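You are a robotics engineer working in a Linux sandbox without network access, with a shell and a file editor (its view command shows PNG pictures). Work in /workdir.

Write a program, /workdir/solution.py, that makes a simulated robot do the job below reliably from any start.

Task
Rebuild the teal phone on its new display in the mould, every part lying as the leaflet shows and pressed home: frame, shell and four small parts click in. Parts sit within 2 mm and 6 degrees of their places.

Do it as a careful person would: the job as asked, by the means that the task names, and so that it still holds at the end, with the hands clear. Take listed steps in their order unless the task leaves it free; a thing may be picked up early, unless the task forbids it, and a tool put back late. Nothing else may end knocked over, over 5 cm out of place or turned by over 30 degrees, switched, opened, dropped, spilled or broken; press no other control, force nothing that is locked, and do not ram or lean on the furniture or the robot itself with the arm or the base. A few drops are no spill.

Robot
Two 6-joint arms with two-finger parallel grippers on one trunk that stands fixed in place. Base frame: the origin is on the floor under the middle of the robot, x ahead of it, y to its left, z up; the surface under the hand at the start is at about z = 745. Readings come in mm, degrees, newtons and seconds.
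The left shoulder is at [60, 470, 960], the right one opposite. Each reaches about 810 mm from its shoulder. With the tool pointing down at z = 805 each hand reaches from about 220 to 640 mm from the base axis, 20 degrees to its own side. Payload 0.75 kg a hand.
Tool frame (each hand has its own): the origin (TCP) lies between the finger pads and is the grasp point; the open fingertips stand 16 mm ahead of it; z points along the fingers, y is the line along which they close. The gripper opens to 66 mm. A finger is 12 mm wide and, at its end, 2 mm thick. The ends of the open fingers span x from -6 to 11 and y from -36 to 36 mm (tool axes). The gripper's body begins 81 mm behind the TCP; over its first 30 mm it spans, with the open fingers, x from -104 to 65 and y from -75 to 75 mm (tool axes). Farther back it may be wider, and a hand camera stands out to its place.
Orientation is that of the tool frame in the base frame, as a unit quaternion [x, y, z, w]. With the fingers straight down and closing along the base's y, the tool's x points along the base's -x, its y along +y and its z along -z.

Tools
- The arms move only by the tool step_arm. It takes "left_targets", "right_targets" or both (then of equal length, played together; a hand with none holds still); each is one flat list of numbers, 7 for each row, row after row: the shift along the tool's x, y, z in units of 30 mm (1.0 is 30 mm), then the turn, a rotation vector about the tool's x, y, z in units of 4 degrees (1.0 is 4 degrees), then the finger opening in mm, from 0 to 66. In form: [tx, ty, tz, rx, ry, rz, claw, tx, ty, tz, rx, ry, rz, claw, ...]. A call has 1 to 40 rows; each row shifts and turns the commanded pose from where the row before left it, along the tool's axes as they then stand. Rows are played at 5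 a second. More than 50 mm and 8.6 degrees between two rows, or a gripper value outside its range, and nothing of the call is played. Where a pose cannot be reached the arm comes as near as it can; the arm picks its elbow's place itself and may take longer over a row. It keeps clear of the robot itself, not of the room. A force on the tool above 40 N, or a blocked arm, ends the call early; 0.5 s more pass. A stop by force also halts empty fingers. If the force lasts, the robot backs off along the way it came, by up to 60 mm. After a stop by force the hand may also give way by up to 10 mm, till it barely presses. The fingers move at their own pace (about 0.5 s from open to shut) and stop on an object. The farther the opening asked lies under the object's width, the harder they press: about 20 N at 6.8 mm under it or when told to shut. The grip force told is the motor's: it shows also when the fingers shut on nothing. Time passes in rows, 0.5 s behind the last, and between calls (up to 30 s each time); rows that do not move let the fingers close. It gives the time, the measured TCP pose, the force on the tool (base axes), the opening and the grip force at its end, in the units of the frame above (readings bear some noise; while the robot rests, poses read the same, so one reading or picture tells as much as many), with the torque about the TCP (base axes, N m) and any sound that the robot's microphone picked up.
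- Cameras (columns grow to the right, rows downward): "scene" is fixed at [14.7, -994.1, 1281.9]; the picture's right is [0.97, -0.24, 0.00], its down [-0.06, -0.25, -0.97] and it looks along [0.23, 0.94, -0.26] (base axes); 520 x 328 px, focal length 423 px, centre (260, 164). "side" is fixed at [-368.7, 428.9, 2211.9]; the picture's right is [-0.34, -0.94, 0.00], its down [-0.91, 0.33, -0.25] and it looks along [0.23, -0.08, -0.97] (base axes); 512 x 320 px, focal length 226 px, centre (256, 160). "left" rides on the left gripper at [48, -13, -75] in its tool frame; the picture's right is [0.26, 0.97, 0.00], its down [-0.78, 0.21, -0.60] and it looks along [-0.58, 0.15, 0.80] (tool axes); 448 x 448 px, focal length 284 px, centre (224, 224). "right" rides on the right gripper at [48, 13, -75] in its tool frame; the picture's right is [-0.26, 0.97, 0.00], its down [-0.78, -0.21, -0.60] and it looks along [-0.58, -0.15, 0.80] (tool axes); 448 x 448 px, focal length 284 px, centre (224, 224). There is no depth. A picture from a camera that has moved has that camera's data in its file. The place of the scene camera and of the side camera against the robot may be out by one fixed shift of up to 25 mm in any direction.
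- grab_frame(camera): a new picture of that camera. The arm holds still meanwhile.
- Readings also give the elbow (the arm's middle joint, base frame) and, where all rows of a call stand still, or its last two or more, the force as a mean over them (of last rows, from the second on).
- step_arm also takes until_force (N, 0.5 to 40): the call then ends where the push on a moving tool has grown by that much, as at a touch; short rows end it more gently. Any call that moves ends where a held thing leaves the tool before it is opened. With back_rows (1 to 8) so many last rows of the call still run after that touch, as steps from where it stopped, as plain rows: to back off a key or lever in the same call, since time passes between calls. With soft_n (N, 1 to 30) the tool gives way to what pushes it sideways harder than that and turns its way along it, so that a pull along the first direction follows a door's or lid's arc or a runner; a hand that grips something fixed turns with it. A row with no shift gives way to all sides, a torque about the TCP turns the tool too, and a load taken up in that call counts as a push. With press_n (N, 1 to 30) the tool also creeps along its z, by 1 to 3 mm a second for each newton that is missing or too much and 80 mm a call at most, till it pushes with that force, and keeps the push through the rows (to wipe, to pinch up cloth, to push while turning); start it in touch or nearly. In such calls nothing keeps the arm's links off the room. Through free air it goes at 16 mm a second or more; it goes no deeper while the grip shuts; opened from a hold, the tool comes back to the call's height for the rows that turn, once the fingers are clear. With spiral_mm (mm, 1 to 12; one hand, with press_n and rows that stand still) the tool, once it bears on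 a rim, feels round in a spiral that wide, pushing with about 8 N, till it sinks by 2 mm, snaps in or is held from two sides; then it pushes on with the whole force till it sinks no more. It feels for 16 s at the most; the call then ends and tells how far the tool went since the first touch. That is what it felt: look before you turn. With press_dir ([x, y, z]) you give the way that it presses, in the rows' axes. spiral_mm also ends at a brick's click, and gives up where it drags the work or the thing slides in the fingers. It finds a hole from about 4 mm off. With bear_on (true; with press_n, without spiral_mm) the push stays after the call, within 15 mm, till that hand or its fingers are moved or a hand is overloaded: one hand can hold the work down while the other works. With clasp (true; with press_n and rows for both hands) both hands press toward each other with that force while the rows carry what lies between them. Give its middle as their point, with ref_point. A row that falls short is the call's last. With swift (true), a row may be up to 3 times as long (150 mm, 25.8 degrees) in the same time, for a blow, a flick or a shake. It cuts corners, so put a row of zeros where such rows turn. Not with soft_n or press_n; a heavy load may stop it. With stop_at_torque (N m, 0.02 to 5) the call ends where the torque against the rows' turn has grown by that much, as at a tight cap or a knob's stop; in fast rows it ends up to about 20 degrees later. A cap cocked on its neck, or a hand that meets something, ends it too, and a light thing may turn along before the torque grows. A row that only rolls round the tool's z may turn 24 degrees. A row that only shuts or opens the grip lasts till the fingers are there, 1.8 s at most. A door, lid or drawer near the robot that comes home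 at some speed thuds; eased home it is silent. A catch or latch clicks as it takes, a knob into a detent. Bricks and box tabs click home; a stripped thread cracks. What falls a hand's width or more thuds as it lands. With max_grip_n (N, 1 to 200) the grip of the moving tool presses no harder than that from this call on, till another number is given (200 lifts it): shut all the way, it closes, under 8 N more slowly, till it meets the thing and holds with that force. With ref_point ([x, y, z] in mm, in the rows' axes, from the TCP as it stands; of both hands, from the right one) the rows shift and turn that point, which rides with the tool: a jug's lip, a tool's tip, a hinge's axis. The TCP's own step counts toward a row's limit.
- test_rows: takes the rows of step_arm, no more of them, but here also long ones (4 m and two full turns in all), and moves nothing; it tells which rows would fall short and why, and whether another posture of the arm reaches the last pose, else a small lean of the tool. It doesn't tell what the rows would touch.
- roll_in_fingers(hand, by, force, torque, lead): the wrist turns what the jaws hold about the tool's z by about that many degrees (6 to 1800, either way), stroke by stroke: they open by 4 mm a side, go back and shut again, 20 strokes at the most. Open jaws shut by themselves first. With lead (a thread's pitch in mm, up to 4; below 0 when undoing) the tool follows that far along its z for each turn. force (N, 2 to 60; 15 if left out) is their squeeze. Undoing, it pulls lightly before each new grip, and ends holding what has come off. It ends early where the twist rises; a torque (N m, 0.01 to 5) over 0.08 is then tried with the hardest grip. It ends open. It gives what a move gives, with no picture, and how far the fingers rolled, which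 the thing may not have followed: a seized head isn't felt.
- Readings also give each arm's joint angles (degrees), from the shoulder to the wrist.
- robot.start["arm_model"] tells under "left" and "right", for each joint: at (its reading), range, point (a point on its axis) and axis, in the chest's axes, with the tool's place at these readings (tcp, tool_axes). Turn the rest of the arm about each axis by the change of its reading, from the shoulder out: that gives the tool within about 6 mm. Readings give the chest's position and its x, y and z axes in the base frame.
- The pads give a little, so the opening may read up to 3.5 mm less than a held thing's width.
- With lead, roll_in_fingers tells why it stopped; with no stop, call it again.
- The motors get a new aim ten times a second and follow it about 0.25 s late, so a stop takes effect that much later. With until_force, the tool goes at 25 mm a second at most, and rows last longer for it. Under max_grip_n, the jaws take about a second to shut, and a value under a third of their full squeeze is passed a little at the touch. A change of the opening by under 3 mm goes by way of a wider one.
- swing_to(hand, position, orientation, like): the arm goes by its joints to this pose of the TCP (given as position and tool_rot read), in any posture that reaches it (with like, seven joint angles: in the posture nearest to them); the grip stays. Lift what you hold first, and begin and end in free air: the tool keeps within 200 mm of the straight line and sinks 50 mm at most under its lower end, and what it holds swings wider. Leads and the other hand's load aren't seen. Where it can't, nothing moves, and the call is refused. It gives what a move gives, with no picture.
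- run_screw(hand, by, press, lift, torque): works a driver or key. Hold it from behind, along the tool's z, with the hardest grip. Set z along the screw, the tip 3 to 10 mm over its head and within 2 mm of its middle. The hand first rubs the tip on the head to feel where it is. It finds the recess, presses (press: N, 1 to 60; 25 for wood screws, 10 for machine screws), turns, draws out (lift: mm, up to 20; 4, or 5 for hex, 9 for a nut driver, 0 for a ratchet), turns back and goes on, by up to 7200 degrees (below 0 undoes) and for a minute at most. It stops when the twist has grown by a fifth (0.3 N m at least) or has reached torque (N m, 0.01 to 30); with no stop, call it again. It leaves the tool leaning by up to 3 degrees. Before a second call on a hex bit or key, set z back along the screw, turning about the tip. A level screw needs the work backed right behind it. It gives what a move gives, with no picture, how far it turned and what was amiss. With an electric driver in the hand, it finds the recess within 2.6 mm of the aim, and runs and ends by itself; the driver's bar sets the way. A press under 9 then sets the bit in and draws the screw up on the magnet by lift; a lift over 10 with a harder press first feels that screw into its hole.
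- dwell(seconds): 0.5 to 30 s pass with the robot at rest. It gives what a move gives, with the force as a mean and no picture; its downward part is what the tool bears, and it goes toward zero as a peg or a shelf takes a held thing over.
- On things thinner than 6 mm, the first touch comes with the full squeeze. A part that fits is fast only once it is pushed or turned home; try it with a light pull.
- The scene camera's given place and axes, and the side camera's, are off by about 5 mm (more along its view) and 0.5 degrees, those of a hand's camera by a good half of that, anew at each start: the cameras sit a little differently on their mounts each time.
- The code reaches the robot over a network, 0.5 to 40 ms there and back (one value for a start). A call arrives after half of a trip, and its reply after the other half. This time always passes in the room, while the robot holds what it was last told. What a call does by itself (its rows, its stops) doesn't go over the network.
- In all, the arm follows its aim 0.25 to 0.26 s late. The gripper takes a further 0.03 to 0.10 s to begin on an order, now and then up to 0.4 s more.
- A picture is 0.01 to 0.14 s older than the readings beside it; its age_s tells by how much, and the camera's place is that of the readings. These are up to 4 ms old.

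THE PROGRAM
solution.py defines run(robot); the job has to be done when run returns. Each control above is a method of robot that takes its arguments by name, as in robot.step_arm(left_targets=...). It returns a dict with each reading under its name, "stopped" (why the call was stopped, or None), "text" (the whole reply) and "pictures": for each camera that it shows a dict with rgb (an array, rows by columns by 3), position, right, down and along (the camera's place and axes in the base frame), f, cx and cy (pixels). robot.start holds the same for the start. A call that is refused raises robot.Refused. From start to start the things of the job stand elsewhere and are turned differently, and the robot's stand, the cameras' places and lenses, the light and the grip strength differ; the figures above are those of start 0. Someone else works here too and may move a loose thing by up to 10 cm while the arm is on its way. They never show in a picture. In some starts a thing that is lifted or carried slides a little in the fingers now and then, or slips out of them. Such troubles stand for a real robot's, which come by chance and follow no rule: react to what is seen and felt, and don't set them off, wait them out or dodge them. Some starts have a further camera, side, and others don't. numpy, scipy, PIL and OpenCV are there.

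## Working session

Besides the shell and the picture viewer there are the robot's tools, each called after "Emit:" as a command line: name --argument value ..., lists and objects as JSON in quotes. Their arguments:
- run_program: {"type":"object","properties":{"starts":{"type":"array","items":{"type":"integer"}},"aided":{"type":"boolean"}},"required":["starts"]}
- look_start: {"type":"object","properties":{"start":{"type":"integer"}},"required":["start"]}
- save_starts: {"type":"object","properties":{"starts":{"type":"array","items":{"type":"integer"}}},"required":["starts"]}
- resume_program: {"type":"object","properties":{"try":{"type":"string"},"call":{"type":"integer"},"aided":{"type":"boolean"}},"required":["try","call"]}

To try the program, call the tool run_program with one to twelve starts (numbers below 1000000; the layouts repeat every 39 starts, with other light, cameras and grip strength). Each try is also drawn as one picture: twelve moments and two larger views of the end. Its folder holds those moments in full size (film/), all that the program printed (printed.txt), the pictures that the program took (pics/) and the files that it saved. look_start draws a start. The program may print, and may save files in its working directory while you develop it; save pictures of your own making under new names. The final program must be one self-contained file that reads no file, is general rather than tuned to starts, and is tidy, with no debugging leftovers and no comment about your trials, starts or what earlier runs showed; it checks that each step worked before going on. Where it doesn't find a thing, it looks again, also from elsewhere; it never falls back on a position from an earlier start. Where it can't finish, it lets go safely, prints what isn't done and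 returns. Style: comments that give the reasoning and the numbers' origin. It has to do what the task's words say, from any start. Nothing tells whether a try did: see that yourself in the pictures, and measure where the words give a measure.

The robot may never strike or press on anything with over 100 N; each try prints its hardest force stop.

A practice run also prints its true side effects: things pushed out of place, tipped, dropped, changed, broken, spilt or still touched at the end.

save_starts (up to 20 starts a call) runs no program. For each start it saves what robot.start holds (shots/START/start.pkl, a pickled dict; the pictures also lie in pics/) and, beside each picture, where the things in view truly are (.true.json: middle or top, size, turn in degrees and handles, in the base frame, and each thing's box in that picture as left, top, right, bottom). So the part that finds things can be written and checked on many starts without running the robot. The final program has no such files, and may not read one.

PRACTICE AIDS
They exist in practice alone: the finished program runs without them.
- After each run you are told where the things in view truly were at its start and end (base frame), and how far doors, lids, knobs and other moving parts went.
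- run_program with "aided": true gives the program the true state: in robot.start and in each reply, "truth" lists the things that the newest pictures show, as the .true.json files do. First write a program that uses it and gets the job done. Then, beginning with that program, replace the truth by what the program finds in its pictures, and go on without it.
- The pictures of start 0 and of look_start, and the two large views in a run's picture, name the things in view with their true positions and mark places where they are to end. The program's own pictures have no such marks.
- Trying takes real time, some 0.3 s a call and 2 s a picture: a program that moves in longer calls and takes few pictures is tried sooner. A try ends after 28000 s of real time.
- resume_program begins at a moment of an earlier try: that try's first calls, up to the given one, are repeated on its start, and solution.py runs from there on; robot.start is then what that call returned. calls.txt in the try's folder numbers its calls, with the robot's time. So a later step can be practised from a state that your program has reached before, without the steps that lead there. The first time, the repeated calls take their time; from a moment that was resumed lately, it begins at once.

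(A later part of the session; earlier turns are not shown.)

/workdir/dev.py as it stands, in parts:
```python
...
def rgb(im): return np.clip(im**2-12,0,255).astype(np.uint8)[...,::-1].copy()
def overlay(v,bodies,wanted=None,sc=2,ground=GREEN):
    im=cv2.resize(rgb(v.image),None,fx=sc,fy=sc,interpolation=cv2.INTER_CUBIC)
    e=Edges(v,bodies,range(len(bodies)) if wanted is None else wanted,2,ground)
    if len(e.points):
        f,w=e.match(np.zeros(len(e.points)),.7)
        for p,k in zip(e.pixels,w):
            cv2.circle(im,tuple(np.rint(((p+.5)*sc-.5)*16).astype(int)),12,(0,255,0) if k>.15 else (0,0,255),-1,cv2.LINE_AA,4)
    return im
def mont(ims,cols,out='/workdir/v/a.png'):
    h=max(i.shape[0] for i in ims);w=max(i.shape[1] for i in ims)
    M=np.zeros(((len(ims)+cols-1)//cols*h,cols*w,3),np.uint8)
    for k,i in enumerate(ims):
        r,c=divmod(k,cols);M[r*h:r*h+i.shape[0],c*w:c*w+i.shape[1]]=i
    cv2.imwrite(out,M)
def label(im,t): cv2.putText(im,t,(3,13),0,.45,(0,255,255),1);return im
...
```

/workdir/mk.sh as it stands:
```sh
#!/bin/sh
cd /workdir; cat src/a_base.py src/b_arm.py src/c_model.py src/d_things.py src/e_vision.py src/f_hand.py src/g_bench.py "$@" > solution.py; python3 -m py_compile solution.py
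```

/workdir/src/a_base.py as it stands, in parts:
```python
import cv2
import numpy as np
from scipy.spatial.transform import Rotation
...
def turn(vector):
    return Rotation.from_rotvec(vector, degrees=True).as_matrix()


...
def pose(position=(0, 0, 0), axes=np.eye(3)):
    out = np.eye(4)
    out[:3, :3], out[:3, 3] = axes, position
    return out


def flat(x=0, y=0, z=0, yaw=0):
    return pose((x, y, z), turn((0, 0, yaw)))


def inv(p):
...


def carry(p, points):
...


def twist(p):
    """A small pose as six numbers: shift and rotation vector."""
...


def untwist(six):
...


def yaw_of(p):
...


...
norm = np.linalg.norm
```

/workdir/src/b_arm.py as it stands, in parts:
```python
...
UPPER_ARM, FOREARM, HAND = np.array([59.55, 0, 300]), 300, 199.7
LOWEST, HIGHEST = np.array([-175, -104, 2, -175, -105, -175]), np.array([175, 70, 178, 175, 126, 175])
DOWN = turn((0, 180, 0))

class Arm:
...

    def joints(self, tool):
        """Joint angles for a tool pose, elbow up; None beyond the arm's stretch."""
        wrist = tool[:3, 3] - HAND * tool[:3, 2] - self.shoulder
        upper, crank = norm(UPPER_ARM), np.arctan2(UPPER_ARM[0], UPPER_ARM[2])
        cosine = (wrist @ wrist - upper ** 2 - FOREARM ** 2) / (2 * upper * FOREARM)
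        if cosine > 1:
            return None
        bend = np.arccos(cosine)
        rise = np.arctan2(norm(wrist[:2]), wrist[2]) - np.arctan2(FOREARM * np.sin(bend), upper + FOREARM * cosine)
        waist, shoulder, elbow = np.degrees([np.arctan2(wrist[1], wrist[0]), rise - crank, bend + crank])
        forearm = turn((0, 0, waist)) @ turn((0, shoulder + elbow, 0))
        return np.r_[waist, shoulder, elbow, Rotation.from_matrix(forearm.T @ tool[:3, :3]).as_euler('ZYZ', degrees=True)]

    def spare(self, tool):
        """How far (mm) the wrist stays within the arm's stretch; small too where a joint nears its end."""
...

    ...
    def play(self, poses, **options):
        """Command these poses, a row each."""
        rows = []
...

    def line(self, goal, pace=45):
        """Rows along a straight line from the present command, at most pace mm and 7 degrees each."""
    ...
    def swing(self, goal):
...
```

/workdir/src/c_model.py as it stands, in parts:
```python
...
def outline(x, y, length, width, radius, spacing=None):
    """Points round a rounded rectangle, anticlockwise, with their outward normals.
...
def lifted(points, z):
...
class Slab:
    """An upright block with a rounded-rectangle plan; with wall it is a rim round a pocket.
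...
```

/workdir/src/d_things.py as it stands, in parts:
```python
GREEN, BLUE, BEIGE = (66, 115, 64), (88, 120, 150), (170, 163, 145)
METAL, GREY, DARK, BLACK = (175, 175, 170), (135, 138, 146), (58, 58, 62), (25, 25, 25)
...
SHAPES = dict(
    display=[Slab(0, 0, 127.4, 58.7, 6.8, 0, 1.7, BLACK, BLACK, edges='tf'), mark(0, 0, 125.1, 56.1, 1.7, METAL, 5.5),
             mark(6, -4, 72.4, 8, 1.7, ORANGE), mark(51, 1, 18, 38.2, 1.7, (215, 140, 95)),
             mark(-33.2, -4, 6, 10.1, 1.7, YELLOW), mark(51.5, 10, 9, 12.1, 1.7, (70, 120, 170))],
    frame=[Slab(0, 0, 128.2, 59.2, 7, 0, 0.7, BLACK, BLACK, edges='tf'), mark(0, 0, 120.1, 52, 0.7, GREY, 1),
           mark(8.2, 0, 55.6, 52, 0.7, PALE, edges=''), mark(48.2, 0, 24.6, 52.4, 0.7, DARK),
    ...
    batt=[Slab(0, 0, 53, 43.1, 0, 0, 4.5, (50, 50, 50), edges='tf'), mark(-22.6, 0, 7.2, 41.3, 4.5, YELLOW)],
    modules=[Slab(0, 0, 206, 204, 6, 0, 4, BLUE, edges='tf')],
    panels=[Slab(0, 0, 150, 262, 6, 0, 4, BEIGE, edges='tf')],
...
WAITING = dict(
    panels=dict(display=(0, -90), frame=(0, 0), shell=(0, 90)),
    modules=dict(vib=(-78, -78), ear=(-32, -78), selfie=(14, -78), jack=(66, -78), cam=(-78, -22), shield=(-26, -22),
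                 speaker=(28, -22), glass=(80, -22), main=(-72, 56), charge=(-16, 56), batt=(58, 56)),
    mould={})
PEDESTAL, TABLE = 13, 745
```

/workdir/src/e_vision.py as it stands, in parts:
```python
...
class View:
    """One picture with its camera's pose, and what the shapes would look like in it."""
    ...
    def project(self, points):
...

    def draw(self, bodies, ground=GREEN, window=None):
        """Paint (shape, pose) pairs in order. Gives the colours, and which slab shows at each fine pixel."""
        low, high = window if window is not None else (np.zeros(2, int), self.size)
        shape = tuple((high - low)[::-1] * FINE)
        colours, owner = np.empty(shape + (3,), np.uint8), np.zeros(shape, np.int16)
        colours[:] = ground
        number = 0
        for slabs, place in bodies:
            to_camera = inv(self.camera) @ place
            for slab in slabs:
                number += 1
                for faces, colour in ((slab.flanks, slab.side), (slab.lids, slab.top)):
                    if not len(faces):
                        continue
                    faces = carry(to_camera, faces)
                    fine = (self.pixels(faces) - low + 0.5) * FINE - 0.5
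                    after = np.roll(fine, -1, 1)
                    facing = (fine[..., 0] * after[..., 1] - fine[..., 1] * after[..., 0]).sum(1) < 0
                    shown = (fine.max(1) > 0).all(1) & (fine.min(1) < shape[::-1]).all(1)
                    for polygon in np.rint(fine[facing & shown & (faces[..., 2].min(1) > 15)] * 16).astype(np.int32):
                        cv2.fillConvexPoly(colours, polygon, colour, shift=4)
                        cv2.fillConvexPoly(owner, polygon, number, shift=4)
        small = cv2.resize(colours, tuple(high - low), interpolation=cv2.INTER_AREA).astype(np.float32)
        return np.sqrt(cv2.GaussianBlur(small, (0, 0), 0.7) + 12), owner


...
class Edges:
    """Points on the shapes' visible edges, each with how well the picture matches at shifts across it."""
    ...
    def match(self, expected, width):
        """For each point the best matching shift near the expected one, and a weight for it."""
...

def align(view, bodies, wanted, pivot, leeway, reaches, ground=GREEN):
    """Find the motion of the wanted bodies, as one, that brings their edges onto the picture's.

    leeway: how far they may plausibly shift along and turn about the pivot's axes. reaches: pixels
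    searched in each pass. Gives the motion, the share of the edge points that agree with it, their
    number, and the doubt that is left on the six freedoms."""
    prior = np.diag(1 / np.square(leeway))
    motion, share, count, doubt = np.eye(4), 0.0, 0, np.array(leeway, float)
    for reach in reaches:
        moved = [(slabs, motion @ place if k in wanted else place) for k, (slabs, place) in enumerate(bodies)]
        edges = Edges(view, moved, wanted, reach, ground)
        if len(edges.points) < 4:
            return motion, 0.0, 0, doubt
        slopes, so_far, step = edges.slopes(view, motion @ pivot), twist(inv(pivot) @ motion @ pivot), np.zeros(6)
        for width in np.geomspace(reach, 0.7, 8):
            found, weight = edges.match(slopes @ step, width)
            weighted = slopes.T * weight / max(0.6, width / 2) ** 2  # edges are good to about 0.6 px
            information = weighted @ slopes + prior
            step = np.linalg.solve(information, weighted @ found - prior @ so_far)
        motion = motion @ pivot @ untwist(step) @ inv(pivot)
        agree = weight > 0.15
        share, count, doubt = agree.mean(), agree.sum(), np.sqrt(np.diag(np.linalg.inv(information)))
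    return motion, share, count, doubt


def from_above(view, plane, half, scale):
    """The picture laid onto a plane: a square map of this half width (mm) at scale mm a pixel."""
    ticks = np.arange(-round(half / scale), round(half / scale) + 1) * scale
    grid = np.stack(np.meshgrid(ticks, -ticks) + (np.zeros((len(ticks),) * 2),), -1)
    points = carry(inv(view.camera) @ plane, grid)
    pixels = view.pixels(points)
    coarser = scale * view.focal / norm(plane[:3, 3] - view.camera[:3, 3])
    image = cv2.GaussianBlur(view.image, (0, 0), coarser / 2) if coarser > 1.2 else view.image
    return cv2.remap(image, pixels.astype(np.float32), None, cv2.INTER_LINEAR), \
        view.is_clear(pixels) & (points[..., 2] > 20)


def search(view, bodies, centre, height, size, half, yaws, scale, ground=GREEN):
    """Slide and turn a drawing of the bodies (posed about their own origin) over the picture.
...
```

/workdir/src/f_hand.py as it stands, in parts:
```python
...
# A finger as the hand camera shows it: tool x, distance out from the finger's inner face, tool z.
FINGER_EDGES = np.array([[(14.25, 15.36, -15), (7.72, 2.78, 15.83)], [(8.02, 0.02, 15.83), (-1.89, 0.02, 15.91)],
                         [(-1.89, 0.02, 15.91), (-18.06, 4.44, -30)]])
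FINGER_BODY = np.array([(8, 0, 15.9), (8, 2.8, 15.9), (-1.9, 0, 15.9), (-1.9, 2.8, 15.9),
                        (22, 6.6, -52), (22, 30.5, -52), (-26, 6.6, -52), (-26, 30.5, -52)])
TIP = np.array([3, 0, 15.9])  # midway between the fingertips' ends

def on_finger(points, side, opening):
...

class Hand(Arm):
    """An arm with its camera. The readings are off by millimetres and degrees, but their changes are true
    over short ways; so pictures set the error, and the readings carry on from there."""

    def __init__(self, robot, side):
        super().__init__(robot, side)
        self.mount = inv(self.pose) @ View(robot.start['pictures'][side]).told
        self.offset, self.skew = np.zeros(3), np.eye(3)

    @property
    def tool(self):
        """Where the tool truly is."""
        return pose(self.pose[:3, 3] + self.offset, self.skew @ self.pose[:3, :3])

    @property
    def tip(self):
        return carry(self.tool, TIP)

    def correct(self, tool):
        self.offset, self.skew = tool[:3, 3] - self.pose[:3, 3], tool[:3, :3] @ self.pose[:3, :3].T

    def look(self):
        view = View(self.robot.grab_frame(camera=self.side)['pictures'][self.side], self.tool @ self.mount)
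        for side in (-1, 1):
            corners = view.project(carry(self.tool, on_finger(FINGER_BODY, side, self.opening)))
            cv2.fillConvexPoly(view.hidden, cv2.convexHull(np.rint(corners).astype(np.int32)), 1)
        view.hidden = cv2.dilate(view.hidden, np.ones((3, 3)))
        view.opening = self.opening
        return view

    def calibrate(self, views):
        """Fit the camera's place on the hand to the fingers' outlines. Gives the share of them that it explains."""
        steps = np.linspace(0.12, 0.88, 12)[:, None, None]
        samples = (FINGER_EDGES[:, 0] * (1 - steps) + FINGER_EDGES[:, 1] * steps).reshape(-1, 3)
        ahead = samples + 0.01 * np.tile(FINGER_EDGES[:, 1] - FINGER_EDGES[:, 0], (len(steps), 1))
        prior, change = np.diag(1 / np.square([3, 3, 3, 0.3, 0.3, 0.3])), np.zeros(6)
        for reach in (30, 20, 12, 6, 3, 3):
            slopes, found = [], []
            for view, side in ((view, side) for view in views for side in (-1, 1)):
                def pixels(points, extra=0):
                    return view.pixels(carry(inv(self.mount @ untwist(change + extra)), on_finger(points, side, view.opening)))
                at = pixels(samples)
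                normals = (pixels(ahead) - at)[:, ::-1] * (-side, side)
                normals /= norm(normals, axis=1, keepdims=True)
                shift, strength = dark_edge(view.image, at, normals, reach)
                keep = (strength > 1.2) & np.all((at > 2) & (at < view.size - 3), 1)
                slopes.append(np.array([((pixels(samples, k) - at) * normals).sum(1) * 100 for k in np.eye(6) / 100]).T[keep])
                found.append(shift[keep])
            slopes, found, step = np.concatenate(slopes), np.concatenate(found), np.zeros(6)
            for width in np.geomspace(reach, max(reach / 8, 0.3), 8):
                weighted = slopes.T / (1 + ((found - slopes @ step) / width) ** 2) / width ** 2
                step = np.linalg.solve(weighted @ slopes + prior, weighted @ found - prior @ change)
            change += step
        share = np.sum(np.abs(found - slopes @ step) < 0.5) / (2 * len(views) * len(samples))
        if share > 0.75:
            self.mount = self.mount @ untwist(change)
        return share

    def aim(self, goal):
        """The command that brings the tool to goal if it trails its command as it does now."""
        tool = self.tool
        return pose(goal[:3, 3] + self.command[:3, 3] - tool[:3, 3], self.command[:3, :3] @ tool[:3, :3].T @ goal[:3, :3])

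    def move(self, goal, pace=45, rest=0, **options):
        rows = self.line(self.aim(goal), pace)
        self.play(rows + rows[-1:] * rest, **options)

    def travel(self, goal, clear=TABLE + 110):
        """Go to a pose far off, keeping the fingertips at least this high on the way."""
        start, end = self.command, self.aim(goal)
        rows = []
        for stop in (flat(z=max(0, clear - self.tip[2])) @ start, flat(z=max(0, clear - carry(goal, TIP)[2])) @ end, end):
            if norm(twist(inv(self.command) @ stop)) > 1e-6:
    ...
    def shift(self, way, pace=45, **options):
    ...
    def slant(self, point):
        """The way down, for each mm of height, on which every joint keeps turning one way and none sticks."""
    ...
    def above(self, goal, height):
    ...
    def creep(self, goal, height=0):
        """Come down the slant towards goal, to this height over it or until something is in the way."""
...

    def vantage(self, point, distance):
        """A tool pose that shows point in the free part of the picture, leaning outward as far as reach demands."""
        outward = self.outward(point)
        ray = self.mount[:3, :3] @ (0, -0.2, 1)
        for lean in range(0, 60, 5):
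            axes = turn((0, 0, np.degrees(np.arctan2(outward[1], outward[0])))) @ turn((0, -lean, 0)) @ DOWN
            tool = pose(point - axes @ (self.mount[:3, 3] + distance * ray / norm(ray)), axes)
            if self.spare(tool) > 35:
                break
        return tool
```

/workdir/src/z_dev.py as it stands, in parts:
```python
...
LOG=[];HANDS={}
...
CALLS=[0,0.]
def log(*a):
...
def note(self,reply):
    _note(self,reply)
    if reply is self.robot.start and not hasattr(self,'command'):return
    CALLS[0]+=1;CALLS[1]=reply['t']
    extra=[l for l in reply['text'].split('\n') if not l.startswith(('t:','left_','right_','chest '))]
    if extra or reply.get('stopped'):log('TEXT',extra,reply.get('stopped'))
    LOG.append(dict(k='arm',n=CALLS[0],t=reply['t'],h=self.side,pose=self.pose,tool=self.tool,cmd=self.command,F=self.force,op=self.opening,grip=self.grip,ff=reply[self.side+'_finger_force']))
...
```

```bash
cd /workdir
python3 - <<'E'
s=open('/workdir/src/b_arm.py').read()
s=s.replace('''    def joints(self, tool):''','''    def forward(self, joints):
        """The tool's pose at these joint angles."""
        upper = pose(self.shoulder, turn((0, 0, joints[0])) @ turn((0, joints[1], 0)))
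        wrist = pose((0, 0, FOREARM), Rotation.from_euler('ZYZ', joints[3:], degrees=True).as_matrix())
        return upper @ pose(UPPER_ARM, turn((0, joints[2], 0))) @ wrist @ flat(z=HAND)

    def gearing(self, joints, point):
        """How the tool shifts at this point, and turns, for a degree of each joint."""
        back = inv(self.forward(joints)) @ pose(point)
        return np.array([twist(pose(-point) @ self.forward(joints + k) @ back) * 100 for k in np.eye(6) / 100]).T

    def joints(self, tool):''')
s=s.replace("DOWN = turn","STIFFNESS = np.array([1.5, 4.6, 3.9, 0.3, 0.8, 0.2])  # N m for each degree that a joint trails its command\nDOWN = turn")
open('/workdir/src/b_arm.py','w').write(s)

s=open('/workdir/src/e_vision.py').read()
a=s.index('def align(');b=s.index('def from_above')
s=s[:a]+'''Fit = namedtuple('Fit', 'motion share count doubt')


def spread(*deviations):
    return np.diag(np.square(deviations))


def align(view, bodies, wanted, pivot, leeway, reaches, ground=GREEN):
    """Find the motion of the wanted bodies, as one, that brings their edges onto the picture's.

    leeway: the covariance of their shift along and turn about the pivot's axes. reaches: pixels
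    searched in each pass. Gives the motion, the share of the edge points that agree with it, their
    number, and the covariance that is left."""
    prior, motion = np.linalg.inv(leeway), np.eye(4)
    for reach in reaches:
        moved = [(slabs, motion @ place if k in wanted else place) for k, (slabs, place) in enumerate(bodies)]
        edges = Edges(view, moved, wanted, reach, ground)
        if len(edges.points) < 4:
            return Fit(motion, 0.0, 0, leeway)
        slopes, so_far, step = edges.slopes(view, motion @ pivot), twist(inv(pivot) @ motion @ pivot), np.zeros(6)
        for width in np.geomspace(reach, 0.7, 8):
            found, weight = edges.match(slopes @ step, width)
            weighted = slopes.T * weight / max(0.6, width / 2) ** 2  # edges are good to about 0.6 px
            information = weighted @ slopes + prior
            step = np.linalg.solve(information, weighted @ found - prior @ so_far)
        motion = motion @ pivot @ untwist(step) @ inv(pivot)
    return Fit(motion, np.mean(weight > 0.15), np.sum(weight > 0.15), np.linalg.inv(information))


'''+s[b:]
s=s.replace('''    def draw(self, bodies''','''    def hide(self, points):
        """Leave out of account what lies behind the body with these corners."""
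        hull = cv2.convexHull(np.rint(self.project(points)).astype(np.int32))
        cv2.polylines(cv2.fillConvexPoly(self.hidden, hull, 1), [hull], True, 1, 2)

    def draw(self, bodies''')
open('/workdir/src/e_vision.py','w').write(s)
s=open('/workdir/src/a_base.py').read()
s=s.replace('import cv2\n','from collections import namedtuple\n\nimport cv2\n',1)
open('/workdir/src/a_base.py','w').write(s)

s=open('/workdir/src/f_hand.py').read()
# finger model shifted so that the tool's z is the roll axis
s=s.replace('''[[(14.25, 15.36, -15), (7.72, 2.78, 15.83)], [(8.02, 0.02, 15.83), (-1.89, 0.02, 15.91)],
                         [(-1.89, 0.02, 15.91), (-18.06, 4.44, -30)]]''','''[[(14.61, 15.36, -15), (8.08, 2.78, 15.83)], [(8.38, 0.02, 15.83), (-1.53, 0.02, 15.91)],
                         [(-1.53, 0.02, 15.91), (-17.7, 4.44, -30)]]''')
s=s.replace('''[(8, 0, 15.9), (8, 2.8, 15.9), (-1.9, 0, 15.9), (-1.9, 2.8, 15.9),
                        (22, 6.6, -52), (22, 30.5, -52), (-26, 6.6, -52), (-26, 30.5, -52)]''','''[(8.4, 0, 15.9), (8.1, 2.8, 15.9), (-1.5, 0, 15.9), (-1.5, 2.8, 15.9),
                        (22.4, 6.6, -52), (22.4, 30.5, -52), (-25.7, 6.6, -52), (-25.7, 30.5, -52)]''')
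s=s.replace("TIP = np.array([3, 0, 15.9])","TIP = np.array([3.4, 0, 15.9])")
a=s.index('class Hand(');b=s.index('    def calibrate')
s=s[:a]+'''class Hand(Arm):
    """An arm with its camera, and what it has learnt from its pictures.

    The readings are off by millimetres and degrees, mostly because each joint's zero is off. A Kalman filter
    follows these six errors together with the stations' places (x, y, z and yaw each). The waist's error is taken
    as nil, so each hand has places of its own."""

    def __init__(self, robot, side):
        super().__init__(robot, side)
        self.mount = inv(self.pose) @ View(robot.start['pictures'][side]).told
        self.bias, self.place = np.zeros(6), {}
        self.doubt = spread(0, 0.6, 0.6, 2.5, 2.5, 4, *[0] * 4 * len(STATIONS))
        self.local = np.eye(4)  # what the last picture showed beyond the joints' errors

    @property
    def tool(self):
        """Where the tool truly is."""
        return self.local @ self.forward(self.joints(self.pose) + self.bias)

    @property
    def tip(self):
        return carry(self.tool, TIP)

    def look(self):
        self.local = np.eye(4)
        view = View(self.robot.grab_frame(camera=self.side)['pictures'][self.side], self.tool @ self.mount)
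        for side in (-1, 1):
            view.hide(carry(self.tool, on_finger(FINGER_BODY, side, self.opening)))
        view.opening = self.opening
        return view

    def loosen(self, station, shift, yaw, height=0):
        """Allow for a station having moved by about so much."""
        k = 6 + 4 * STATIONS.index(station)
        self.doubt[k:k + 4, k:k + 4] += spread(shift, shift, height, yaw)

    def fix(self, view, station, bodies):
        """Learn from a picture of a station, given as bodies in its own axes. Tells whether it was recognised."""
        pivot, place, k = pose(self.tip), self.place[station], 6 + 4 * STATIONS.index(station)
        effect = np.zeros((6, len(self.doubt)))  # how the station seems to move with each unknown
        effect[:, :6] = -self.gearing(self.joints(self.pose) + self.bias, self.tip)
        effect[:3, k:k + 3], effect[5, k + 3] = np.eye(3), 1
        effect[:3, k + 3] = np.cross((0, 0, np.pi / 180), self.tip - place[:3, 3])
        leeway = effect @ self.doubt @ effect.T + spread(0.3, 0.3, 0.3, 0.15, 0.15, 0.15)
        pixels = 2 * np.sqrt(np.trace(leeway[:3, :3])) * view.focal / (view.camera[2, 3] - TABLE) + 3
        reaches = [reach for reach in (16, 9) if reach < 1.5 * pixels] + [5, 2]
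        fit = align(view, [(slabs, place @ at) for slabs, at in bodies], range(len(bodies)), pivot, leeway, reaches)
        seen = twist(inv(pivot) @ fit.motion @ pivot)
        log('fix', station, reaches[0], fit.share, fit.count, seen, 'sd', np.sqrt(np.diag(fit.doubt)))
        view.entry.update(station=station, cam=inv(fit.motion @ place) @ view.camera, bodies=bodies, share=fit.share)
        if fit.share < 0.55 or fit.count < 30:
            return False
        gain = self.doubt @ effect.T @ np.linalg.inv(leeway)
        step, tool = gain @ seen, inv(fit.motion @ place) @ self.tool
        # Large steps are good only to first order, and the joints' errors change a little with posture.
        self.doubt += spread(*0.1 * step) - gain @ (leeway - fit.doubt) @ gain.T
        self.doubt[1:6, 1:6] += 0.01 ** 2 * np.eye(5)
        self.bias += step[:6]
        self.place[station] = flat(*place[:3, 3] + step[k:k + 3], yaw_of(place) + step[k + 3])
        self.local = np.eye(4)
        self.local = self.place[station] @ tool @ inv(self.tool)
        view.camera = self.tool @ self.mount
        return True

'''+s[b:]
a=s.index('    def aim(');b=s.index('    def move(')
s=s[:a]+'''    def lag(self):
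        """How far each joint trails its command."""
        return self.joints(self.command) - self.joints(self.pose)

    def aim(self, goal):
        """The command that brings the tool to goal if the joints trail their commands as they do now."""
        return self.forward(self.joints(inv(self.local) @ goal) - self.bias + self.lag())

'''+s[b:]
s=s.replace('''    def vantage(''','''    def pushing(self, force):
        """The command that makes the fingertips push straight down with this much more force."""
        torques = self.gearing(self.joints(self.pose), carry(self.pose, TIP))[2] * -force * 180 / np.pi / 1000
        return self.forward(self.joints(self.command) + torques / STIFFNESS)

    def vantage(''')
open('/workdir/src/f_hand.py','w').write(s)
s=open('/workdir/src/d_things.py').read()
s=s.replace("PEDESTAL, TABLE = 13, 745","STATIONS = list(WAITING)\nPEDESTAL, TABLE = 13, 745")
s=s.replace("206, 204, 6, 0, 4,","206, 204, 6, 0, 4.5,")
s+='''# The pedestals stand 1 mm inside their parts; the mould's posts only hide things, being too shiny to measure on.
for _station, _colour in (('modules', BLUE), ('panels', BEIGE)):
    SHAPES[_station] += [Slab(*at, *np.subtract(SHAPES[part][0].plan[2:4], 2), 0, 4.5, PEDESTAL, _colour, edges='')
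                         for part, at in WAITING[_station].items()]
SHAPES['posts'] = [Slab(x * i, y * j, *size, 0, 8.7, 26, GREY, edges='')
                   for x, y, *size in ((50, 33, 12, 6), (67.4, 16, 6, 12)) for i in (-1, 1) for j in (-1, 1)]

'''
open('/workdir/src/d_things.py','w').write(s)
E
cat > src/g_bench.py <<'E'
# ---------------------------------------------------------------- what is where


class Trouble(Exception):
    """A step can't be finished."""


def corners(part, place):
    return carry(place, np.concatenate([lifted(outline(*slab.plan)[0], z) for slab in SHAPES[part] for z in (slab.z0, slab.z1)]))


class Bench:
    """Which parts lie on each station, posed in its axes; and how the hands find them."""

    def __init__(self):
        self.parts = {station: {part: flat(*at, PEDESTAL) for part, at in parts.items()} for station, parts in WAITING.items()}

    def bodies(self, station):
        lying = [(SHAPES[part], at) for part, at in self.parts[station].items()]
        return [(SHAPES[station], np.eye(4))] + lying + [(SHAPES['posts'], np.eye(4))] * (station == 'mould')

    def sight(self, hand, station, near, half):
        """Seek a station in a new picture, within half of a point. Tells whether it was found."""
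        view, bodies = hand.look(), self.bodies(station)
        yaws = np.arange(-180, 0 if station == 'mould' else 180, 8)  # the mould looks the same both ways round
        place, score = search(view, bodies, near, 0.7 * PEDESTAL, norm(SHAPES[station][0].plan[2:4]) / 2 + 12, half, yaws, 3)
        log('sight', station, score, place[:3, 3], yaw_of(place))
        if score < 0.4:
            return False
        hand.loosen(station, 15, 6, 0 if station in hand.place else 3)
        hand.place[station] = flat(*place[:2, 3], hand.place.get(station, place)[2, 3], yaw_of(place))
        return hand.fix(view, station, bodies)

    def locate(self, hand, station, spots):
        """Look over these spots until the station is found; then look again from right over it."""
        for spot in spots:
            near = np.r_[spot, TABLE]
            hand.travel(hand.vantage(near, 330))
            if self.sight(hand, station, near, 220):
                hand.travel(hand.vantage(hand.place[station][:3, 3], 250))
                if hand.fix(hand.look(), station, self.bodies(station)):
                    return
        raise Trouble(f'the {station} was not found')

    def watch(self, hand, station, held=None):
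        """Take a picture at a station and learn from it. held is a part in the fingers with its pose in the tool."""
        view = hand.look()
        fingers = view.hidden.copy()
        if held:
            view.hide(corners(held[0], hand.tool @ held[1]))
        hand.loosen(station, 0.2, 0.1)
        if not hand.fix(view, station, self.bodies(station)):
            raise Trouble(f'the {station} is not where it was')
        view.hidden = fingers
        return view

    def measure(self, hand, view, station, part, place, leeway, reaches=(7, 3, 2)):
        """Fit one part, expected at this place, in a picture of a station. Gives its place and the fit."""
        bodies = [(slabs, hand.place[station] @ at) for slabs, at in self.bodies(station) if slabs is not SHAPES[part]]
        fit = align(view, bodies + [(SHAPES[part], place)], [len(bodies)], place, leeway, reaches)
        log('measure', part, fit.share, fit.count, twist(inv(place) @ fit.motion @ place))
        return fit.motion @ place, fit

E
cat > src/h_job.py <<'E'
# ---------------------------------------------------------------- the job

# host: what a part lies on, and at: where on it. yaw: 0 or 180 grips across the part's width, 90 along its length.
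# depth: how far the fingertips stay over its underside. lead: the height over its place at which it meets its guides.
Step = namedtuple('Step', 'part host at yaw depth lead')
STEPS = [Step('display', 'mould', (0, 0, 17.2), 0, -1.2, 6),
         Step('frame', 'display', (0, 0, 1.7), 0, -1.0, 5),
         Step('vib', 'frame', (-55.5, 18.6, 0.7), 180, 1.0, 1),
         Step('selfie', 'frame', (-55.5, -15, 0.7), 180, 1.0, 1),
         Step('ear', 'frame', (-55.5, 2, 0.7), 90, 1.0, 1),
         Step('main', 'frame', (-34.5, 0, 0.7), 180, -0.8, 3.5),
         Step('shield', 'main', (-3.1, -9, 0.7), 180, 0.3, 1.3),
         Step('cam', 'main', (-5.1, 14, 0.7), 90, 0.8, 0.7),
         Step('charge', 'frame', (49.2, 2, 0.7), 0, -0.8, 3.5),
         Step('speaker', 'frame', (49.5, -18.4, 0.7), 90, 1.3, 1),
         Step('jack', 'frame', (52, 20, 0.7), 0, 1.3, 1),
         Step('batt', 'frame', (8.5, 0, 0.7), 0, 1.5, 1),
         Step('shell', 'frame', (0, 0, 0.7), 0, 2, 4),
         Step('glass', 'shell', (-39.5, 14, 6.7), 180, 0.6, 0.5)]
WORK = dict(mould=flat(285, -45, TABLE, -90), modules=flat(440, -280, TABLE, -90))
LYING = spread(1.5, 1.5, 0.02, 0.02, 0.02, 5)


def gripping(place, yaw, height=0, lean=0):
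    """The tool's pose with its fingertips at this height over a place."""
    return place @ flat(z=height, yaw=yaw) @ pose(axes=turn((0, lean, 0)) @ DOWN) @ pose(-TIP)


def width(step):
    return SHAPES[step.part][0].plan[2 if step.yaw % 180 else 3]


class Job:
    def __init__(self, robot):
        self.bench, self.left, self.right = Bench(), Hand(robot, 'left'), Hand(robot, 'right')

    def park(self, hand):
        hand.travel(pose((330, -420 * hand.mirror, 950), DOWN))

    def prepare(self):
        for hand in (self.left, self.right):
            hand.swing(pose((350, -400 * hand.mirror, 950), DOWN))
            views = []
            for opening in (40, 66):
                hand.fingers(opening)
                views.append(hand.look())
            log('cal', hand.calibrate(views), hand.mount[:3, 3])
        self.bench.locate(self.left, 'panels', [(500, 340)])
        self.bench.locate(self.left, 'mould', [(530, 120)])
        self.park(self.left)
        self.bench.locate(self.right, 'modules', [(500, -130)])
        self.home = dict(panels=self.left.place['panels'], mould=self.left.place['mould'], modules=self.right.place['modules'])
        self.slide(self.right, 'modules', WORK['modules'], (48, -52, 4.5), 90)
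        self.park(self.right)
        self.slide(self.left, 'mould', WORK['mould'], (-20, 0, 12), 0, 44)

    def slide(self, hand, station, goal, handle, yaw, span=0):
        """Slide a station over the table: by the fingertips' friction on it, or gripping something span wide."""
        def tool(place, lean):
            return gripping(place @ flat(*handle), yaw, 0, lean)

        start = hand.place[station]
        goal = flat(*goal[:2, 3], start[2, 3], yaw_of(goal))
        lean = max(range(-40, 41, 5), key=lambda a: min(30, *(hand.spare(tool(p, a)) for p in (start, goal))) - abs(a) / 10)
        hand.fingers(min(span + 14, 66) if span else 30)
        hand.travel(hand.above(tool(start, lean), 45))
        self.bench.watch(hand, station)
        start = hand.place[station]
        hand.move(hand.above(tool(start, lean), 25), 10)
        left = hand.creep(tool(start, lean), 0 if span else -3)
        lag = hand.lag()
        if span:
            hand.fingers(0, 200)
        log('slide', station, lean, left, hand.opening)
        hand.play([hand.command] * 2, press_n=4)
        for _ in range(2):
            end = tool(goal, lean)
            hand.move(flat(z=hand.tool[2, 3] - end[2, 3]) @ end, 10, press_n=4)
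            log('slid', twist(inv(end) @ hand.tool), hand.force, hand.opening, hand.lag() - lag)
        hand.look()
        hand.play(hand.line(hand.forward(hand.joints(hand.pose) + lag), 5))
        if span:
            hand.fingers(min(span + 14, 66))
        hand.shift((0, 0, 60), 15)
        hand.fingers(66)
        self.bench.locate(hand, station, [goal[:2, 3]])
        log('now', station, hand.place[station][:3, 3], yaw_of(hand.place[station]), hand.bias)

    def pick(self, hand, station, step):
        """Gives the part's pose in the tool."""
        bench, part = self.bench, step.part
        lying = bench.parts[station]

        def goal():
            return gripping(hand.place[station] @ lying[part], step.yaw, step.depth)

        def check():
            view = bench.watch(hand, station)
            place, fit = bench.measure(hand, view, station, part, hand.place[station] @ lying[part], LYING)
            lying[part] = inv(hand.place[station]) @ place

        hand.grip = min(66, width(step) + 12)
        hand.travel(hand.above(goal(), 42), TABLE + 60)
        check()
        hand.move(hand.above(goal(), 28), 8)
        hand.move(hand.above(goal(), 15), 5)
        check()
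        hand.creep(goal())
        log('at part', part, twist(inv(goal()) @ hand.tool))
        hand.fingers(0, 8)
        check()
        held = inv(hand.tool) @ hand.place[station] @ lying.pop(part)
        log('gripped', hand.opening - width(step), twist(inv(gripping(np.eye(4), step.yaw, step.depth)) @ inv(held)))
        hand.shift((0, 0, 16), 4)
        return held

    def seat(self, step):
        """A part's place in the mould's axes."""
        return self.bench.parts['mould'].get(step.host, np.eye(4)) @ flat(*step.at)

    def put(self, hand, step, held):
        bench, part = self.bench, step.part

        def goal(height=0):
            return flat(z=height) @ hand.place['mould'] @ self.seat(step) @ inv(held)

        def check():
            view = bench.watch(hand, 'mould', (part, held))
            axes = pose(axes=(inv(held) @ pose(axes=DOWN))[:3, :3])
            change = np.kron(np.eye(2), axes[:3, :3])
            place, fit = bench.measure(hand, view, 'mould', part, hand.tool @ held, change @ spread(0.7, 0.3, 0.2, 0.3, 2, 1) @ change.T)
            return inv(hand.tool) @ place

        hand.travel(hand.above(goal(step.lead), 42), TABLE + 60)
        log('carried', hand.opening - width(step))
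        held = check()
        hand.move(hand.above(goal(step.lead), 28), 8)
        hand.move(hand.above(goal(step.lead), 15), 5)
        held = check()
        hand.creep(goal(step.lead))
        log('at lead', part, twist(inv(goal()) @ hand.tool))
        held = check()
        for _ in range(8):
            before = hand.tip
            hand.shift((*0.8 * (carry(goal(), TIP) - before)[:2] + 1.2 * hand.slant(before)[:2] * 0.5, -1.2), 2)
            log('  down', twist(inv(goal()) @ hand.tool))
            if before[2] - hand.tip[2] < 0.15:
                break
        check()
        hand.fingers(max(hand.opening + 3.2, width(step) + 2.5))
        log('let go', twist(inv(goal()) @ hand.tool))
        bench.parts['mould'][part] = self.seat(step)
        self.inspect(hand, step)
        hand.shift(-25 * hand.slant(hand.tip), 4)
        hand.fingers(66)
        self.inspect(hand, step)

    def inspect(self, hand, step):
        view = self.bench.watch(hand, 'mould')
        seat = hand.place['mould'] @ self.seat(step)
        place, fit = self.bench.measure(hand, view, 'mould', step.part, seat, LYING)
        self.bench.measure(hand, view, 'mould', step.part, place, spread(1, 1, 1, 5, 5, 3), (3, 2))
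        if fit.share > 0.5:
            self.bench.parts['mould'][step.part] = inv(hand.place['mould']) @ place

    def press(self, hand, step, at, yaw, forces):
        top = max(slab.z1 for slab in SHAPES[step.part] if np.all(np.abs(np.subtract(slab.plan[:2], at)) < np.divide(slab.plan[2:4], 2)))

        def goal():
            return gripping(hand.place['mould'] @ self.bench.parts['mould'][step.part] @ flat(*at), yaw, top)

        hand.grip = 0
        hand.move(hand.above(goal(), 26), 15)
        hand.move(hand.above(goal(), 14), 5)
        hand.creep(goal(), -2)
        log('touch', step.part, at, twist(inv(goal()) @ hand.tool), hand.force)
        start, done = hand.command, 0
        for force in forces:
            hand.play(hand.line(hand.pushing(force - done), 4))
            done = force
            log('  press', force, twist(inv(goal()) @ hand.tool), hand.force)
        hand.play(hand.line(start, 8))
        log('  eased', twist(inv(goal()) @ hand.tool), hand.force)
        hand.shift(-25 * hand.slant(hand.tip), 5)

E
python3 - <<'E'
s=open('/workdir/src/z_dev.py').read()
s=s.replace("('t:','left_','right_','chest ')","('t:','left_','right_','chest ','left joints','right joints')")
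s+='''
def save(job,name):
    rb=job.left.robot;st={}
    for h in(job.left,job.right):st[h.side]={k:v for k,v in h.__dict__.items() if k!='robot'}
    st['job']={k:v for k,v in job.__dict__.items() if k not in('left','right','bench')};st['parts']=job.bench.parts;st['calls']=list(CALLS)
    pickle.dump(st,open(f'state_{name}.pkl','wb'));log('SAVED',name)
def restore(robot,path):
    st=pickle.load(open(path,'rb'));job=Job.__new__(Job);job.__dict__.update(st['job']);job.bench=Bench();job.bench.parts=st['parts'];CALLS[:]=st['calls']
    for side in('left','right'):
        h=Hand.__new__(Hand);h.__dict__.update(st[side]);h.robot=robot;setattr(job,side,h)
    return job
def dump():
    names={id(v):k for k,v in SHAPES.items()}
    for e in LOG:
        if 'bodies' in e:e['bodies']=[(names.get(id(s),s),p) for s,p in e['bodies']]
    pickle.dump(LOG,open('log.pkl','wb'))
'''
open('/workdir/src/z_dev.py','w').write(s)
E
cat > x3.py <<'E'
def run(robot):
  try:
    J=Job(robot);J.prepare();save(J,'prepared')
    for step in STEPS[:2]:
        held=J.pick(J.left,'panels',step);J.put(J.left,step,held);save(J,step.part)
    for at in((0,0),(-40,0)):J.press(J.left,STEPS[1],at,0,(5,10,15,20,25))
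    J.left.fingers(66);J.inspect(J.left,STEPS[1]);save(J,'pressed')
  finally:dump()
E
./mk.sh src/h_job.py src/z_dev.py x3.py
```

```text
(no output)
```

Emit:
run_program --starts '[2,26]'

```text
start 2: the program crashed; ended at 101 s after 90 calls; force stops 0; side effects: ph display is still touched; picture: runs/016_start2/film.png
truly, at the start (base frame, mm): small display middle [404.0, 367.0, 759.0], turned -100.0 degrees; earpiece middle [425.0, -142.0, 760.0], turned -83.0 degrees; selfie camera middle [431.0, -187.0, 760.0], turned -83.0 degrees; vibration motor middle [420.0, -96.0, 760.0], turned -83.0 degrees; main board middle [554.0, -86.0, 759.0], turned -83.0 degrees; charging board middle [560.0, -141.0, 760.0], turned -83.0 degrees; headphone jack middle [437.0, -239.0, 760.0], turned -83.0 degrees; slim battery middle [569.0, -215.0, 760.0], turned -83.0 degrees; mid frame middle [493.0, 351.0, 760.0], turned -100.0 degrees; main camera middle [475.0, -89.0, 760.0], turned -83.0 degrees; shield lid middle [482.0, -141.0, 759.0], turned -83.0 degrees; loudspeaker middle [488.0, -194.0, 760.0], turned -83.0 degrees; teal phone shell middle [581.0, 334.0, 762.0], turned -100.0 degrees; module rest middle [507.0, -164.0, 751.0], turned -83.0 degrees; display mould middle [510.0, 105.0, 758.0], turned -90.0 degrees; panel rest middle [493.0, 351.0, 751.0], turned -100.0 degrees
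truly, at the end (base frame, mm): small display middle [302.0, -47.0, 821.0], turned -89.0 degrees; earpiece middle [363.0, -249.0, 760.0], turned -88.0 degrees; selfie camera middle [365.0, -295.0, 760.0], turned -88.0 degrees; vibration motor middle [361.0, -203.0, 760.0], turned -88.0 degrees; main board middle [495.0, -203.0, 759.0], turned -88.0 degrees; charging board middle [498.0, -259.0, 760.0], turned -88.0 degrees; headphone jack middle [367.0, -347.0, 760.0], turned -88.0 degrees; slim battery middle [500.0, -333.0, 760.0], turned -88.0 degrees; mid frame middle [493.0, 351.0, 760.0], turned -100.0 degrees; main camera middle [417.0, -201.0, 760.0], turned -88.0 degrees; shield lid middle [419.0, -253.0, 759.0], turned -88.0 degrees; loudspeaker middle [421.0, -307.0, 760.0], turned -88.0 degrees; teal phone shell middle [581.0, 334.0, 762.0], turned -100.0 degrees; camera glass middle [423.0, -359.0, 759.0], turned -88.0 degrees; display mould middle [292.0, -43.0, 758.0], turned -87.0 degrees; module rest middle [442.0, -278.0, 751.0], turned -88.0 degrees
Traceback (most recent call last):
  File "solution.py", line 967, in run
    held=J.pick(J.left,'panels',step);J.put(J.left,step,held);save(J,step.part)
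                                      ~~~~~^^^^^^^^^^^^^^^^^^
  File "solution.py", line 872, in put
    held = check()
  File "solution.py", line 864, in check
    view = bench.watch(hand, 'mould', (part, held))
  File "solution.py", line 726, in watch
    raise Trouble(f'the {station} is not where it was')
<run_path>.Trouble: the mould is not where it was

start 26: the program crashed; ended at 106 s after 91 calls; force stops 0; side effects: none; picture: runs/016_start26/film.png
truly, at the start (base frame, mm): small display middle [418.0, 362.0, 759.0], turned -67.0 degrees; earpiece middle [415.0, -91.0, 760.0], turned -68.0 degrees; selfie camera middle [432.0, -134.0, 760.0], turned -68.0 degrees; vibration motor middle [398.0, -49.0, 760.0], turned -68.0 degrees; main board middle [524.0, -4.0, 759.0], turned -68.0 degrees; charging board middle [545.0, -56.0, 760.0], turned -68.0 degrees; slim battery middle [573.0, -124.0, 760.0], turned -68.0 degrees; mid frame middle [500.0, 397.0, 760.0], turned -67.0 degrees; main camera middle [450.0, -28.0, 760.0], turned -68.0 degrees; shield lid middle [469.0, -76.0, 759.0], turned -68.0 degrees; loudspeaker middle [490.0, -126.0, 760.0], turned -68.0 degrees; teal phone shell middle [583.0, 433.0, 762.0], turned -67.0 degrees; camera glass middle [509.0, -174.0, 759.0], turned -68.0 degrees; panel rest middle [500.0, 397.0, 751.0], turned -67.0 degrees; module rest middle [499.0, -92.0, 751.0], turned -68.0 degrees; display mould middle [610.0, 155.0, 758.0], turned -90.0 degrees
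truly, at the end (base frame, mm): small display middle [412.0, 363.0, 759.0], turned -67.0 degrees; earpiece middle [350.0, -253.0, 760.0], turned -83.0 degrees; selfie camera middle [355.0, -299.0, 760.0], turned -83.0 degrees; main board middle [478.0, -197.0, 759.0], turned -83.0 degrees; charging board middle [485.0, -253.0, 760.0], turned -83.0 degrees; headphone jack middle [361.0, -351.0, 760.0], turned -83.0 degrees; slim battery middle [494.0, -326.0, 760.0], turned -83.0 degrees; mid frame middle [500.0, 397.0, 760.0], turned -67.0 degrees; shield lid middle [406.0, -253.0, 759.0], turned -83.0 degrees; teal phone shell middle [583.0, 433.0, 762.0], turned -67.0 degrees; camera glass middle [419.0, -358.0, 759.0], turned -83.0 degrees; panel rest middle [500.0, 397.0, 751.0], turned -67.0 degrees; module rest middle [431.0, -276.0, 751.0], turned -83.0 degrees; display mould middle [280.0, -56.0, 758.0], turned -90.0 degrees; phone leaflet middle [827.0, 254.0, 878.0], turned -86.0 degrees
Traceback (most recent call last):
  File "solution.py", line 967, in run
    held=J.pick(J.left,'panels',step);J.put(J.left,step,held);save(J,step.part)
                                      ~~~~~^^^^^^^^^^^^^^^^^^
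  File "solution.py", line 872, in put
    held = check()
  File "solution.py", line 864, in check
    view = bench.watch(hand, 'mould', (part, held))
  File "solution.py", line 726, in watch
    raise Trouble(f'the {station} is not where it was')
<run_path>.Trouble: the mould is not where it was
```

```bash
cd /workdir; cat runs/016_start2/log.txt | cut -c1-200; tail -22 runs/016_start26/log.txt | cut -c1-200
cat > sh.py <<'E'
# usage: sh.py run scale cols crop(x0,y0,x1,y1|-) overlay(0/1) calls...   (negative = from the end)
from dev import *
def load(run):return pickle.load(open(glob.glob(f'runs/{run}*')[0]+'/log.pkl','rb'))
def viewof(e):
    v=View(e['pic'],e['cam']);v.hidden=np.unpackbits(e['hidden']).reshape(448,448);return v
def bod(e):return [(SHAPES[s] if isinstance(s,str) else s,p) for s,p in e['bodies']]
if __name__=='__main__':
    P=[e for e in load(sys.argv[1]) if e['k']=='pic'];sc=float(sys.argv[2]);cr=[0,0,448,448] if sys.argv[4]=='-' else [int(x) for x in sys.argv[4].split(',')]
    ims=[]
    for a in sys.argv[6:]:
        a=int(a);e=P[a] if a<0 else min(P,key=lambda e:abs(e['n']-a));v=viewof(e)
        im=overlay(v,bod(e),sc=sc) if sys.argv[5]=='1' and 'bodies' in e else cv2.resize(rgb(v.image),None,fx=sc,fy=sc,interpolation=cv2.INTER_CUBIC if sc>=1 else cv2.INTER_AREA)
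        ims.append(label(im[int(cr[1]*sc):int(cr[3]*sc),int(cr[0]*sc):int(cr[2]*sc)].copy(),str(e['n'])))
    mont(ims,int(sys.argv[3]))
E
python3 sh.py 016_start2/ 1 3 0,0,448,330 1 -4 -2 -1; cp v/a.png v/b.png; python3 sh.py 016_start26 1 3 0,0,448,330 1 -4 -2 -1; python3 -c "
import cv2,numpy as np;cv2.imwrite('v/a.png',np.vstack([cv2.imread('v/b.png'),cv2.imread('v/a.png')]))"
```

```text
5 3s cal 0.77 [50.3 -14.8 -79.0]
10 7s cal 0.90 [48.3 13.8 -73.2]
12 9s sight panels 0.66 [491.0 352.0 745.0] -92.00
12 9s fix panels 16 0.92 1319 [-0.49 9.42 0.00 -2.00 -0.11 -0.88] sd [0.18 0.37 0.14 0.10 0.06 0.02]
14 12s fix panels 9 0.94 1106 [1.53 -3.88 0.33 -0.06 0.36 -0.07] sd [0.08 0.18 0.09 0.07 0.04 0.02]
16 14s sight mould 0.75 [515.0 111.0 745.0] -84.00
16 14s fix mould 16 1.00 271 [2.51 7.25 0.85 -0.03 0.15 -4.29] sd [0.44 0.57 0.44 0.14 0.15 0.08]
18 16s fix mould 9 0.95 248 [-1.18 -0.93 0.03 -0.07 0.01 -0.03] sd [0.23 0.35 0.25 0.12 0.12 0.07]
21 20s sight modules 0.70 [512.0 -163.0 745.0] -84.00
21 20s fix modules 16 0.93 1359 [-6.52 2.31 -0.60 1.14 -1.24 -3.06] sd [0.23 0.29 0.18 0.07 0.07 0.02]
23 23s fix modules 16 0.93 1194 [0.56 1.26 0.57 0.18 0.12 -0.07] sd [0.10 0.12 0.08 0.04 0.04 0.02]
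26 26s fix modules 9 0.96 427 [0.90 0.05 0.79 0.24 0.01 -0.06] sd [0.04 0.07 0.05 0.06 0.04 0.02]
37 37s slide modules 0 -0.36 30.10
39 41s slid [-2.35 7.57 -0.67 -0.22 -0.70 -0.95] [6.10 4.70 7.60] 29.60 [-0.99 -0.16 0.63 0.15 0.27 -0.27]
40 42s slid [-0.42 0.95 -0.52 -0.24 -0.47 -0.04] [4.80 5.50 8.10] 29.00 [-1.08 -0.06 0.37 0.08 0.94 -0.27]
46 47s sight modules 0.72 [440.0 -277.0 745.0] -92.00
46 47s fix modules 16 0.92 1365 [-0.01 -7.49 1.43 -0.00 0.10 3.58] sd [0.20 0.26 0.17 0.07 0.06 0.02]
48 50s fix modules 5 0.89 1214 [0.32 -0.13 0.19 0.11 0.08 -0.10] sd [0.11 0.14 0.09 0.05 0.05 0.02]
48 50s now modules [436.9 -279.8 746.5] -88.21 [0.00 -0.07 -0.08 -0.33 1.87 -3.49]
52 56s fix mould 9 0.96 178 [-1.00 -0.34 -0.87 -0.31 0.09 -0.04] sd [0.10 0.12 0.09 0.07 0.10 0.04]
61 65s slide mould 0 3.23 43.80
63 72s slid [11.4 30.8 -4.83 -1.37 -0.33 -2.18] [1.10 12.2 6.80] 43.80 [-3.02 -0.19 0.44 -1.07 0.63 -0.38]
64 74s slid [5.34 13.6 -4.13 -0.33 0.14 -2.27] [3.80 10.4 3.80] 44.00 [-4.42 -0.46 0.82 -1.45 0.53 0.65]
71 81s sight mould 0.80 [300.0 -42.0 745.0] -84.00
71 81s fix mould 16 1.00 286 [0.77 7.44 1.54 -0.24 -0.12 -3.75] sd [0.43 0.42 0.36 0.11 0.13 0.07]
73 83s fix mould 9 0.97 276 [-0.33 0.07 0.79 -0.15 -0.01 -0.07] sd [0.25 0.25 0.23 0.10 0.11 0.05]
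73 83s now mould [295.2 -37.9 748.9] -87.95 [0.00 -0.14 0.68 2.17 0.27 7.32]
73 83s SAVED prepared
75 86s fix panels 9 0.86 698 [-3.49 0.90 1.21 0.14 0.42 -2.37] sd [0.04 0.06 0.05 0.05 0.04 0.03]
75 86s measure display 0.88 295 [0.01 -0.01 0.01 0.00 -0.00 -0.01]
78 89s fix panels 9 0.85 503 [-0.18 -0.54 0.23 -0.01 0.12 -0.03] sd [0.02 0.05 0.04 0.05 0.04 0.03]
78 89s measure display 0.84 308 [0.03 0.00 0.00 0.00 -0.00 -0.01]
85 95s at part display [0.45 -0.12 -0.10 0.07 -0.13 0.33]
87 96s fix panels 9 0.85 388 [-0.20 -0.32 -0.11 -0.17 0.03 -0.12] sd [0.02 0.05 0.04 0.05 0.05 0.03]
87 96s measure display 0.82 288 [-0.03 -0.00 0.00 0.00 0.00 0.01]
87 96s gripped -0.20 [-0.20 -0.13 0.03 0.08 0.09 0.18]
89 101s carried -0.20
90 101s fix mould 9 0.92 24 [-0.62 -0.09 0.18 0.07 0.07 0.49] sd [0.31 0.68 0.67 0.16 0.16 0.16]
47 52s fix modules 5 0.93 1310 [0.23 -0.19 0.14 0.02 0.10 -0.01] sd [0.11 0.12 0.08 0.04 0.04 0.02]
47 52s now modules [428.6 -271.8 745.8] -82.50 [0.00 -0.11 -0.01 1.59 0.23 1.56]
51 59s fix mould 9 0.96 169 [-0.36 -1.18 -0.64 -0.27 0.06 -0.25] sd [0.11 0.44 0.08 0.10 0.09 0.05]
61 69s slide mould -35 3.15 43.70
63 78s slid [5.56 38.3 -6.88 -3.65 -1.02 -3.05] [8.10 3.50 7.80] 44.00 [-3.61 -1.29 2.08 1.53 1.04 -1.02]
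64 79s slid [-4.81 -3.14 0.73 -0.27 -0.07 0.11] [8.20 -2.40 3.80] 43.80 [-2.87 -1.54 2.50 1.01 1.65 0.02]
71 87s sight mould 0.84 [285.0 -54.0 745.0] -92.00
71 87s fix mould 16 0.87 248 [-6.51 -0.07 1.10 -0.30 -0.22 1.88] sd [0.50 0.43 0.37 0.11 0.13 0.07]
73 89s fix mould 5 0.94 269 [0.47 -0.47 0.63 0.01 -0.14 -0.01] sd [0.28 0.26 0.23 0.10 0.12 0.05]
73 89s now mould [280.8 -51.5 747.8] -90.24 [0.00 0.03 0.44 2.21 0.78 -4.87]
73 89s SAVED prepared
75 92s fix panels 9 0.90 702 [-3.30 -0.91 -2.50 -0.11 0.49 0.19] sd [0.05 0.07 0.05 0.05 0.04 0.03]
75 92s measure display 0.90 303 [0.05 -0.02 -0.00 -0.00 0.00 -0.02]
78 94s fix panels 9 0.93 546 [-0.75 -0.18 -0.56 -0.17 -0.12 0.00] sd [0.03 0.05 0.04 0.05 0.04 0.03]
78 94s measure display 0.92 319 [0.07 -0.02 -0.01 -0.00 -0.00 -0.06]
86 102s at part display [-0.00 -0.57 0.72 0.36 0.24 0.04]
88 103s fix panels 9 0.73 321 [-0.99 -0.52 -0.44 0.24 -0.58 0.02] sd [0.03 0.04 0.05 0.05 0.06 0.03]
88 103s measure display 0.73 252 [0.02 -0.05 -0.02 -0.01 -0.00 -0.04]
88 103s gripped 0.00 [-1.11 0.12 1.51 0.70 -0.35 -0.06]
90 106s TEXT ['stopped in row 4 (left hand): the held thing left the tool; the commanded pose is now the measured one'] stopped in row 4 (left hand): the held thing left the tool; the commanded pose i
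90 106s carried -19.80
91 106s fix mould 16 0.00 0 [0.00 0.00 0.00 0.00 0.00 0.00] sd [2.12 0.91 0.64 0.16 0.17 0.23]Traceback (most recent call last):
  File "/workdir/sh.py", line 8, in <module>
    P=[e for e in load(sys.argv[1]) if e['k']=='pic'];sc=float(sys.argv[2]);cr=[0,0,448,448] if sys.argv[4]=='-' else [int(x) for x in sys.argv[4].split(',')]
                  ~~~~^^^^^^^^^^^^^
  File "/workdir/sh.py", line 3, in load
    def load(run):return pickle.load(open(glob.glob(f'runs/{run}*')[0]+'/log.pkl','rb'))
                                     ~~~~^^^^^^^^^^^^^^^^^^^^^^^^^^^^^^^^^^^^^^^^^^^^^^
NotADirectoryError: [Errno 20] Not a directory: 'runs/016_start2/log.txt/log.pkl'
Traceback (most recent call last):
  File "<string>", line 2, in <module>
    import cv2,numpy as np;cv2.imwrite('v/a.png',np.vstack([cv2.imread('v/b.png'),cv2.imread('v/a.png')]))
                                                 ~~~~~~~~~^^^^^^^^^^^^^^^^^^^^^^^^^^^^^^^^^^^^^^^^^^^^^^^
ValueError: all the input array dimensions except for the concatenation axis must match exactly, but along dimension 1, the array at index 0 has size 1792 and the array at index 1 has size 1344
```

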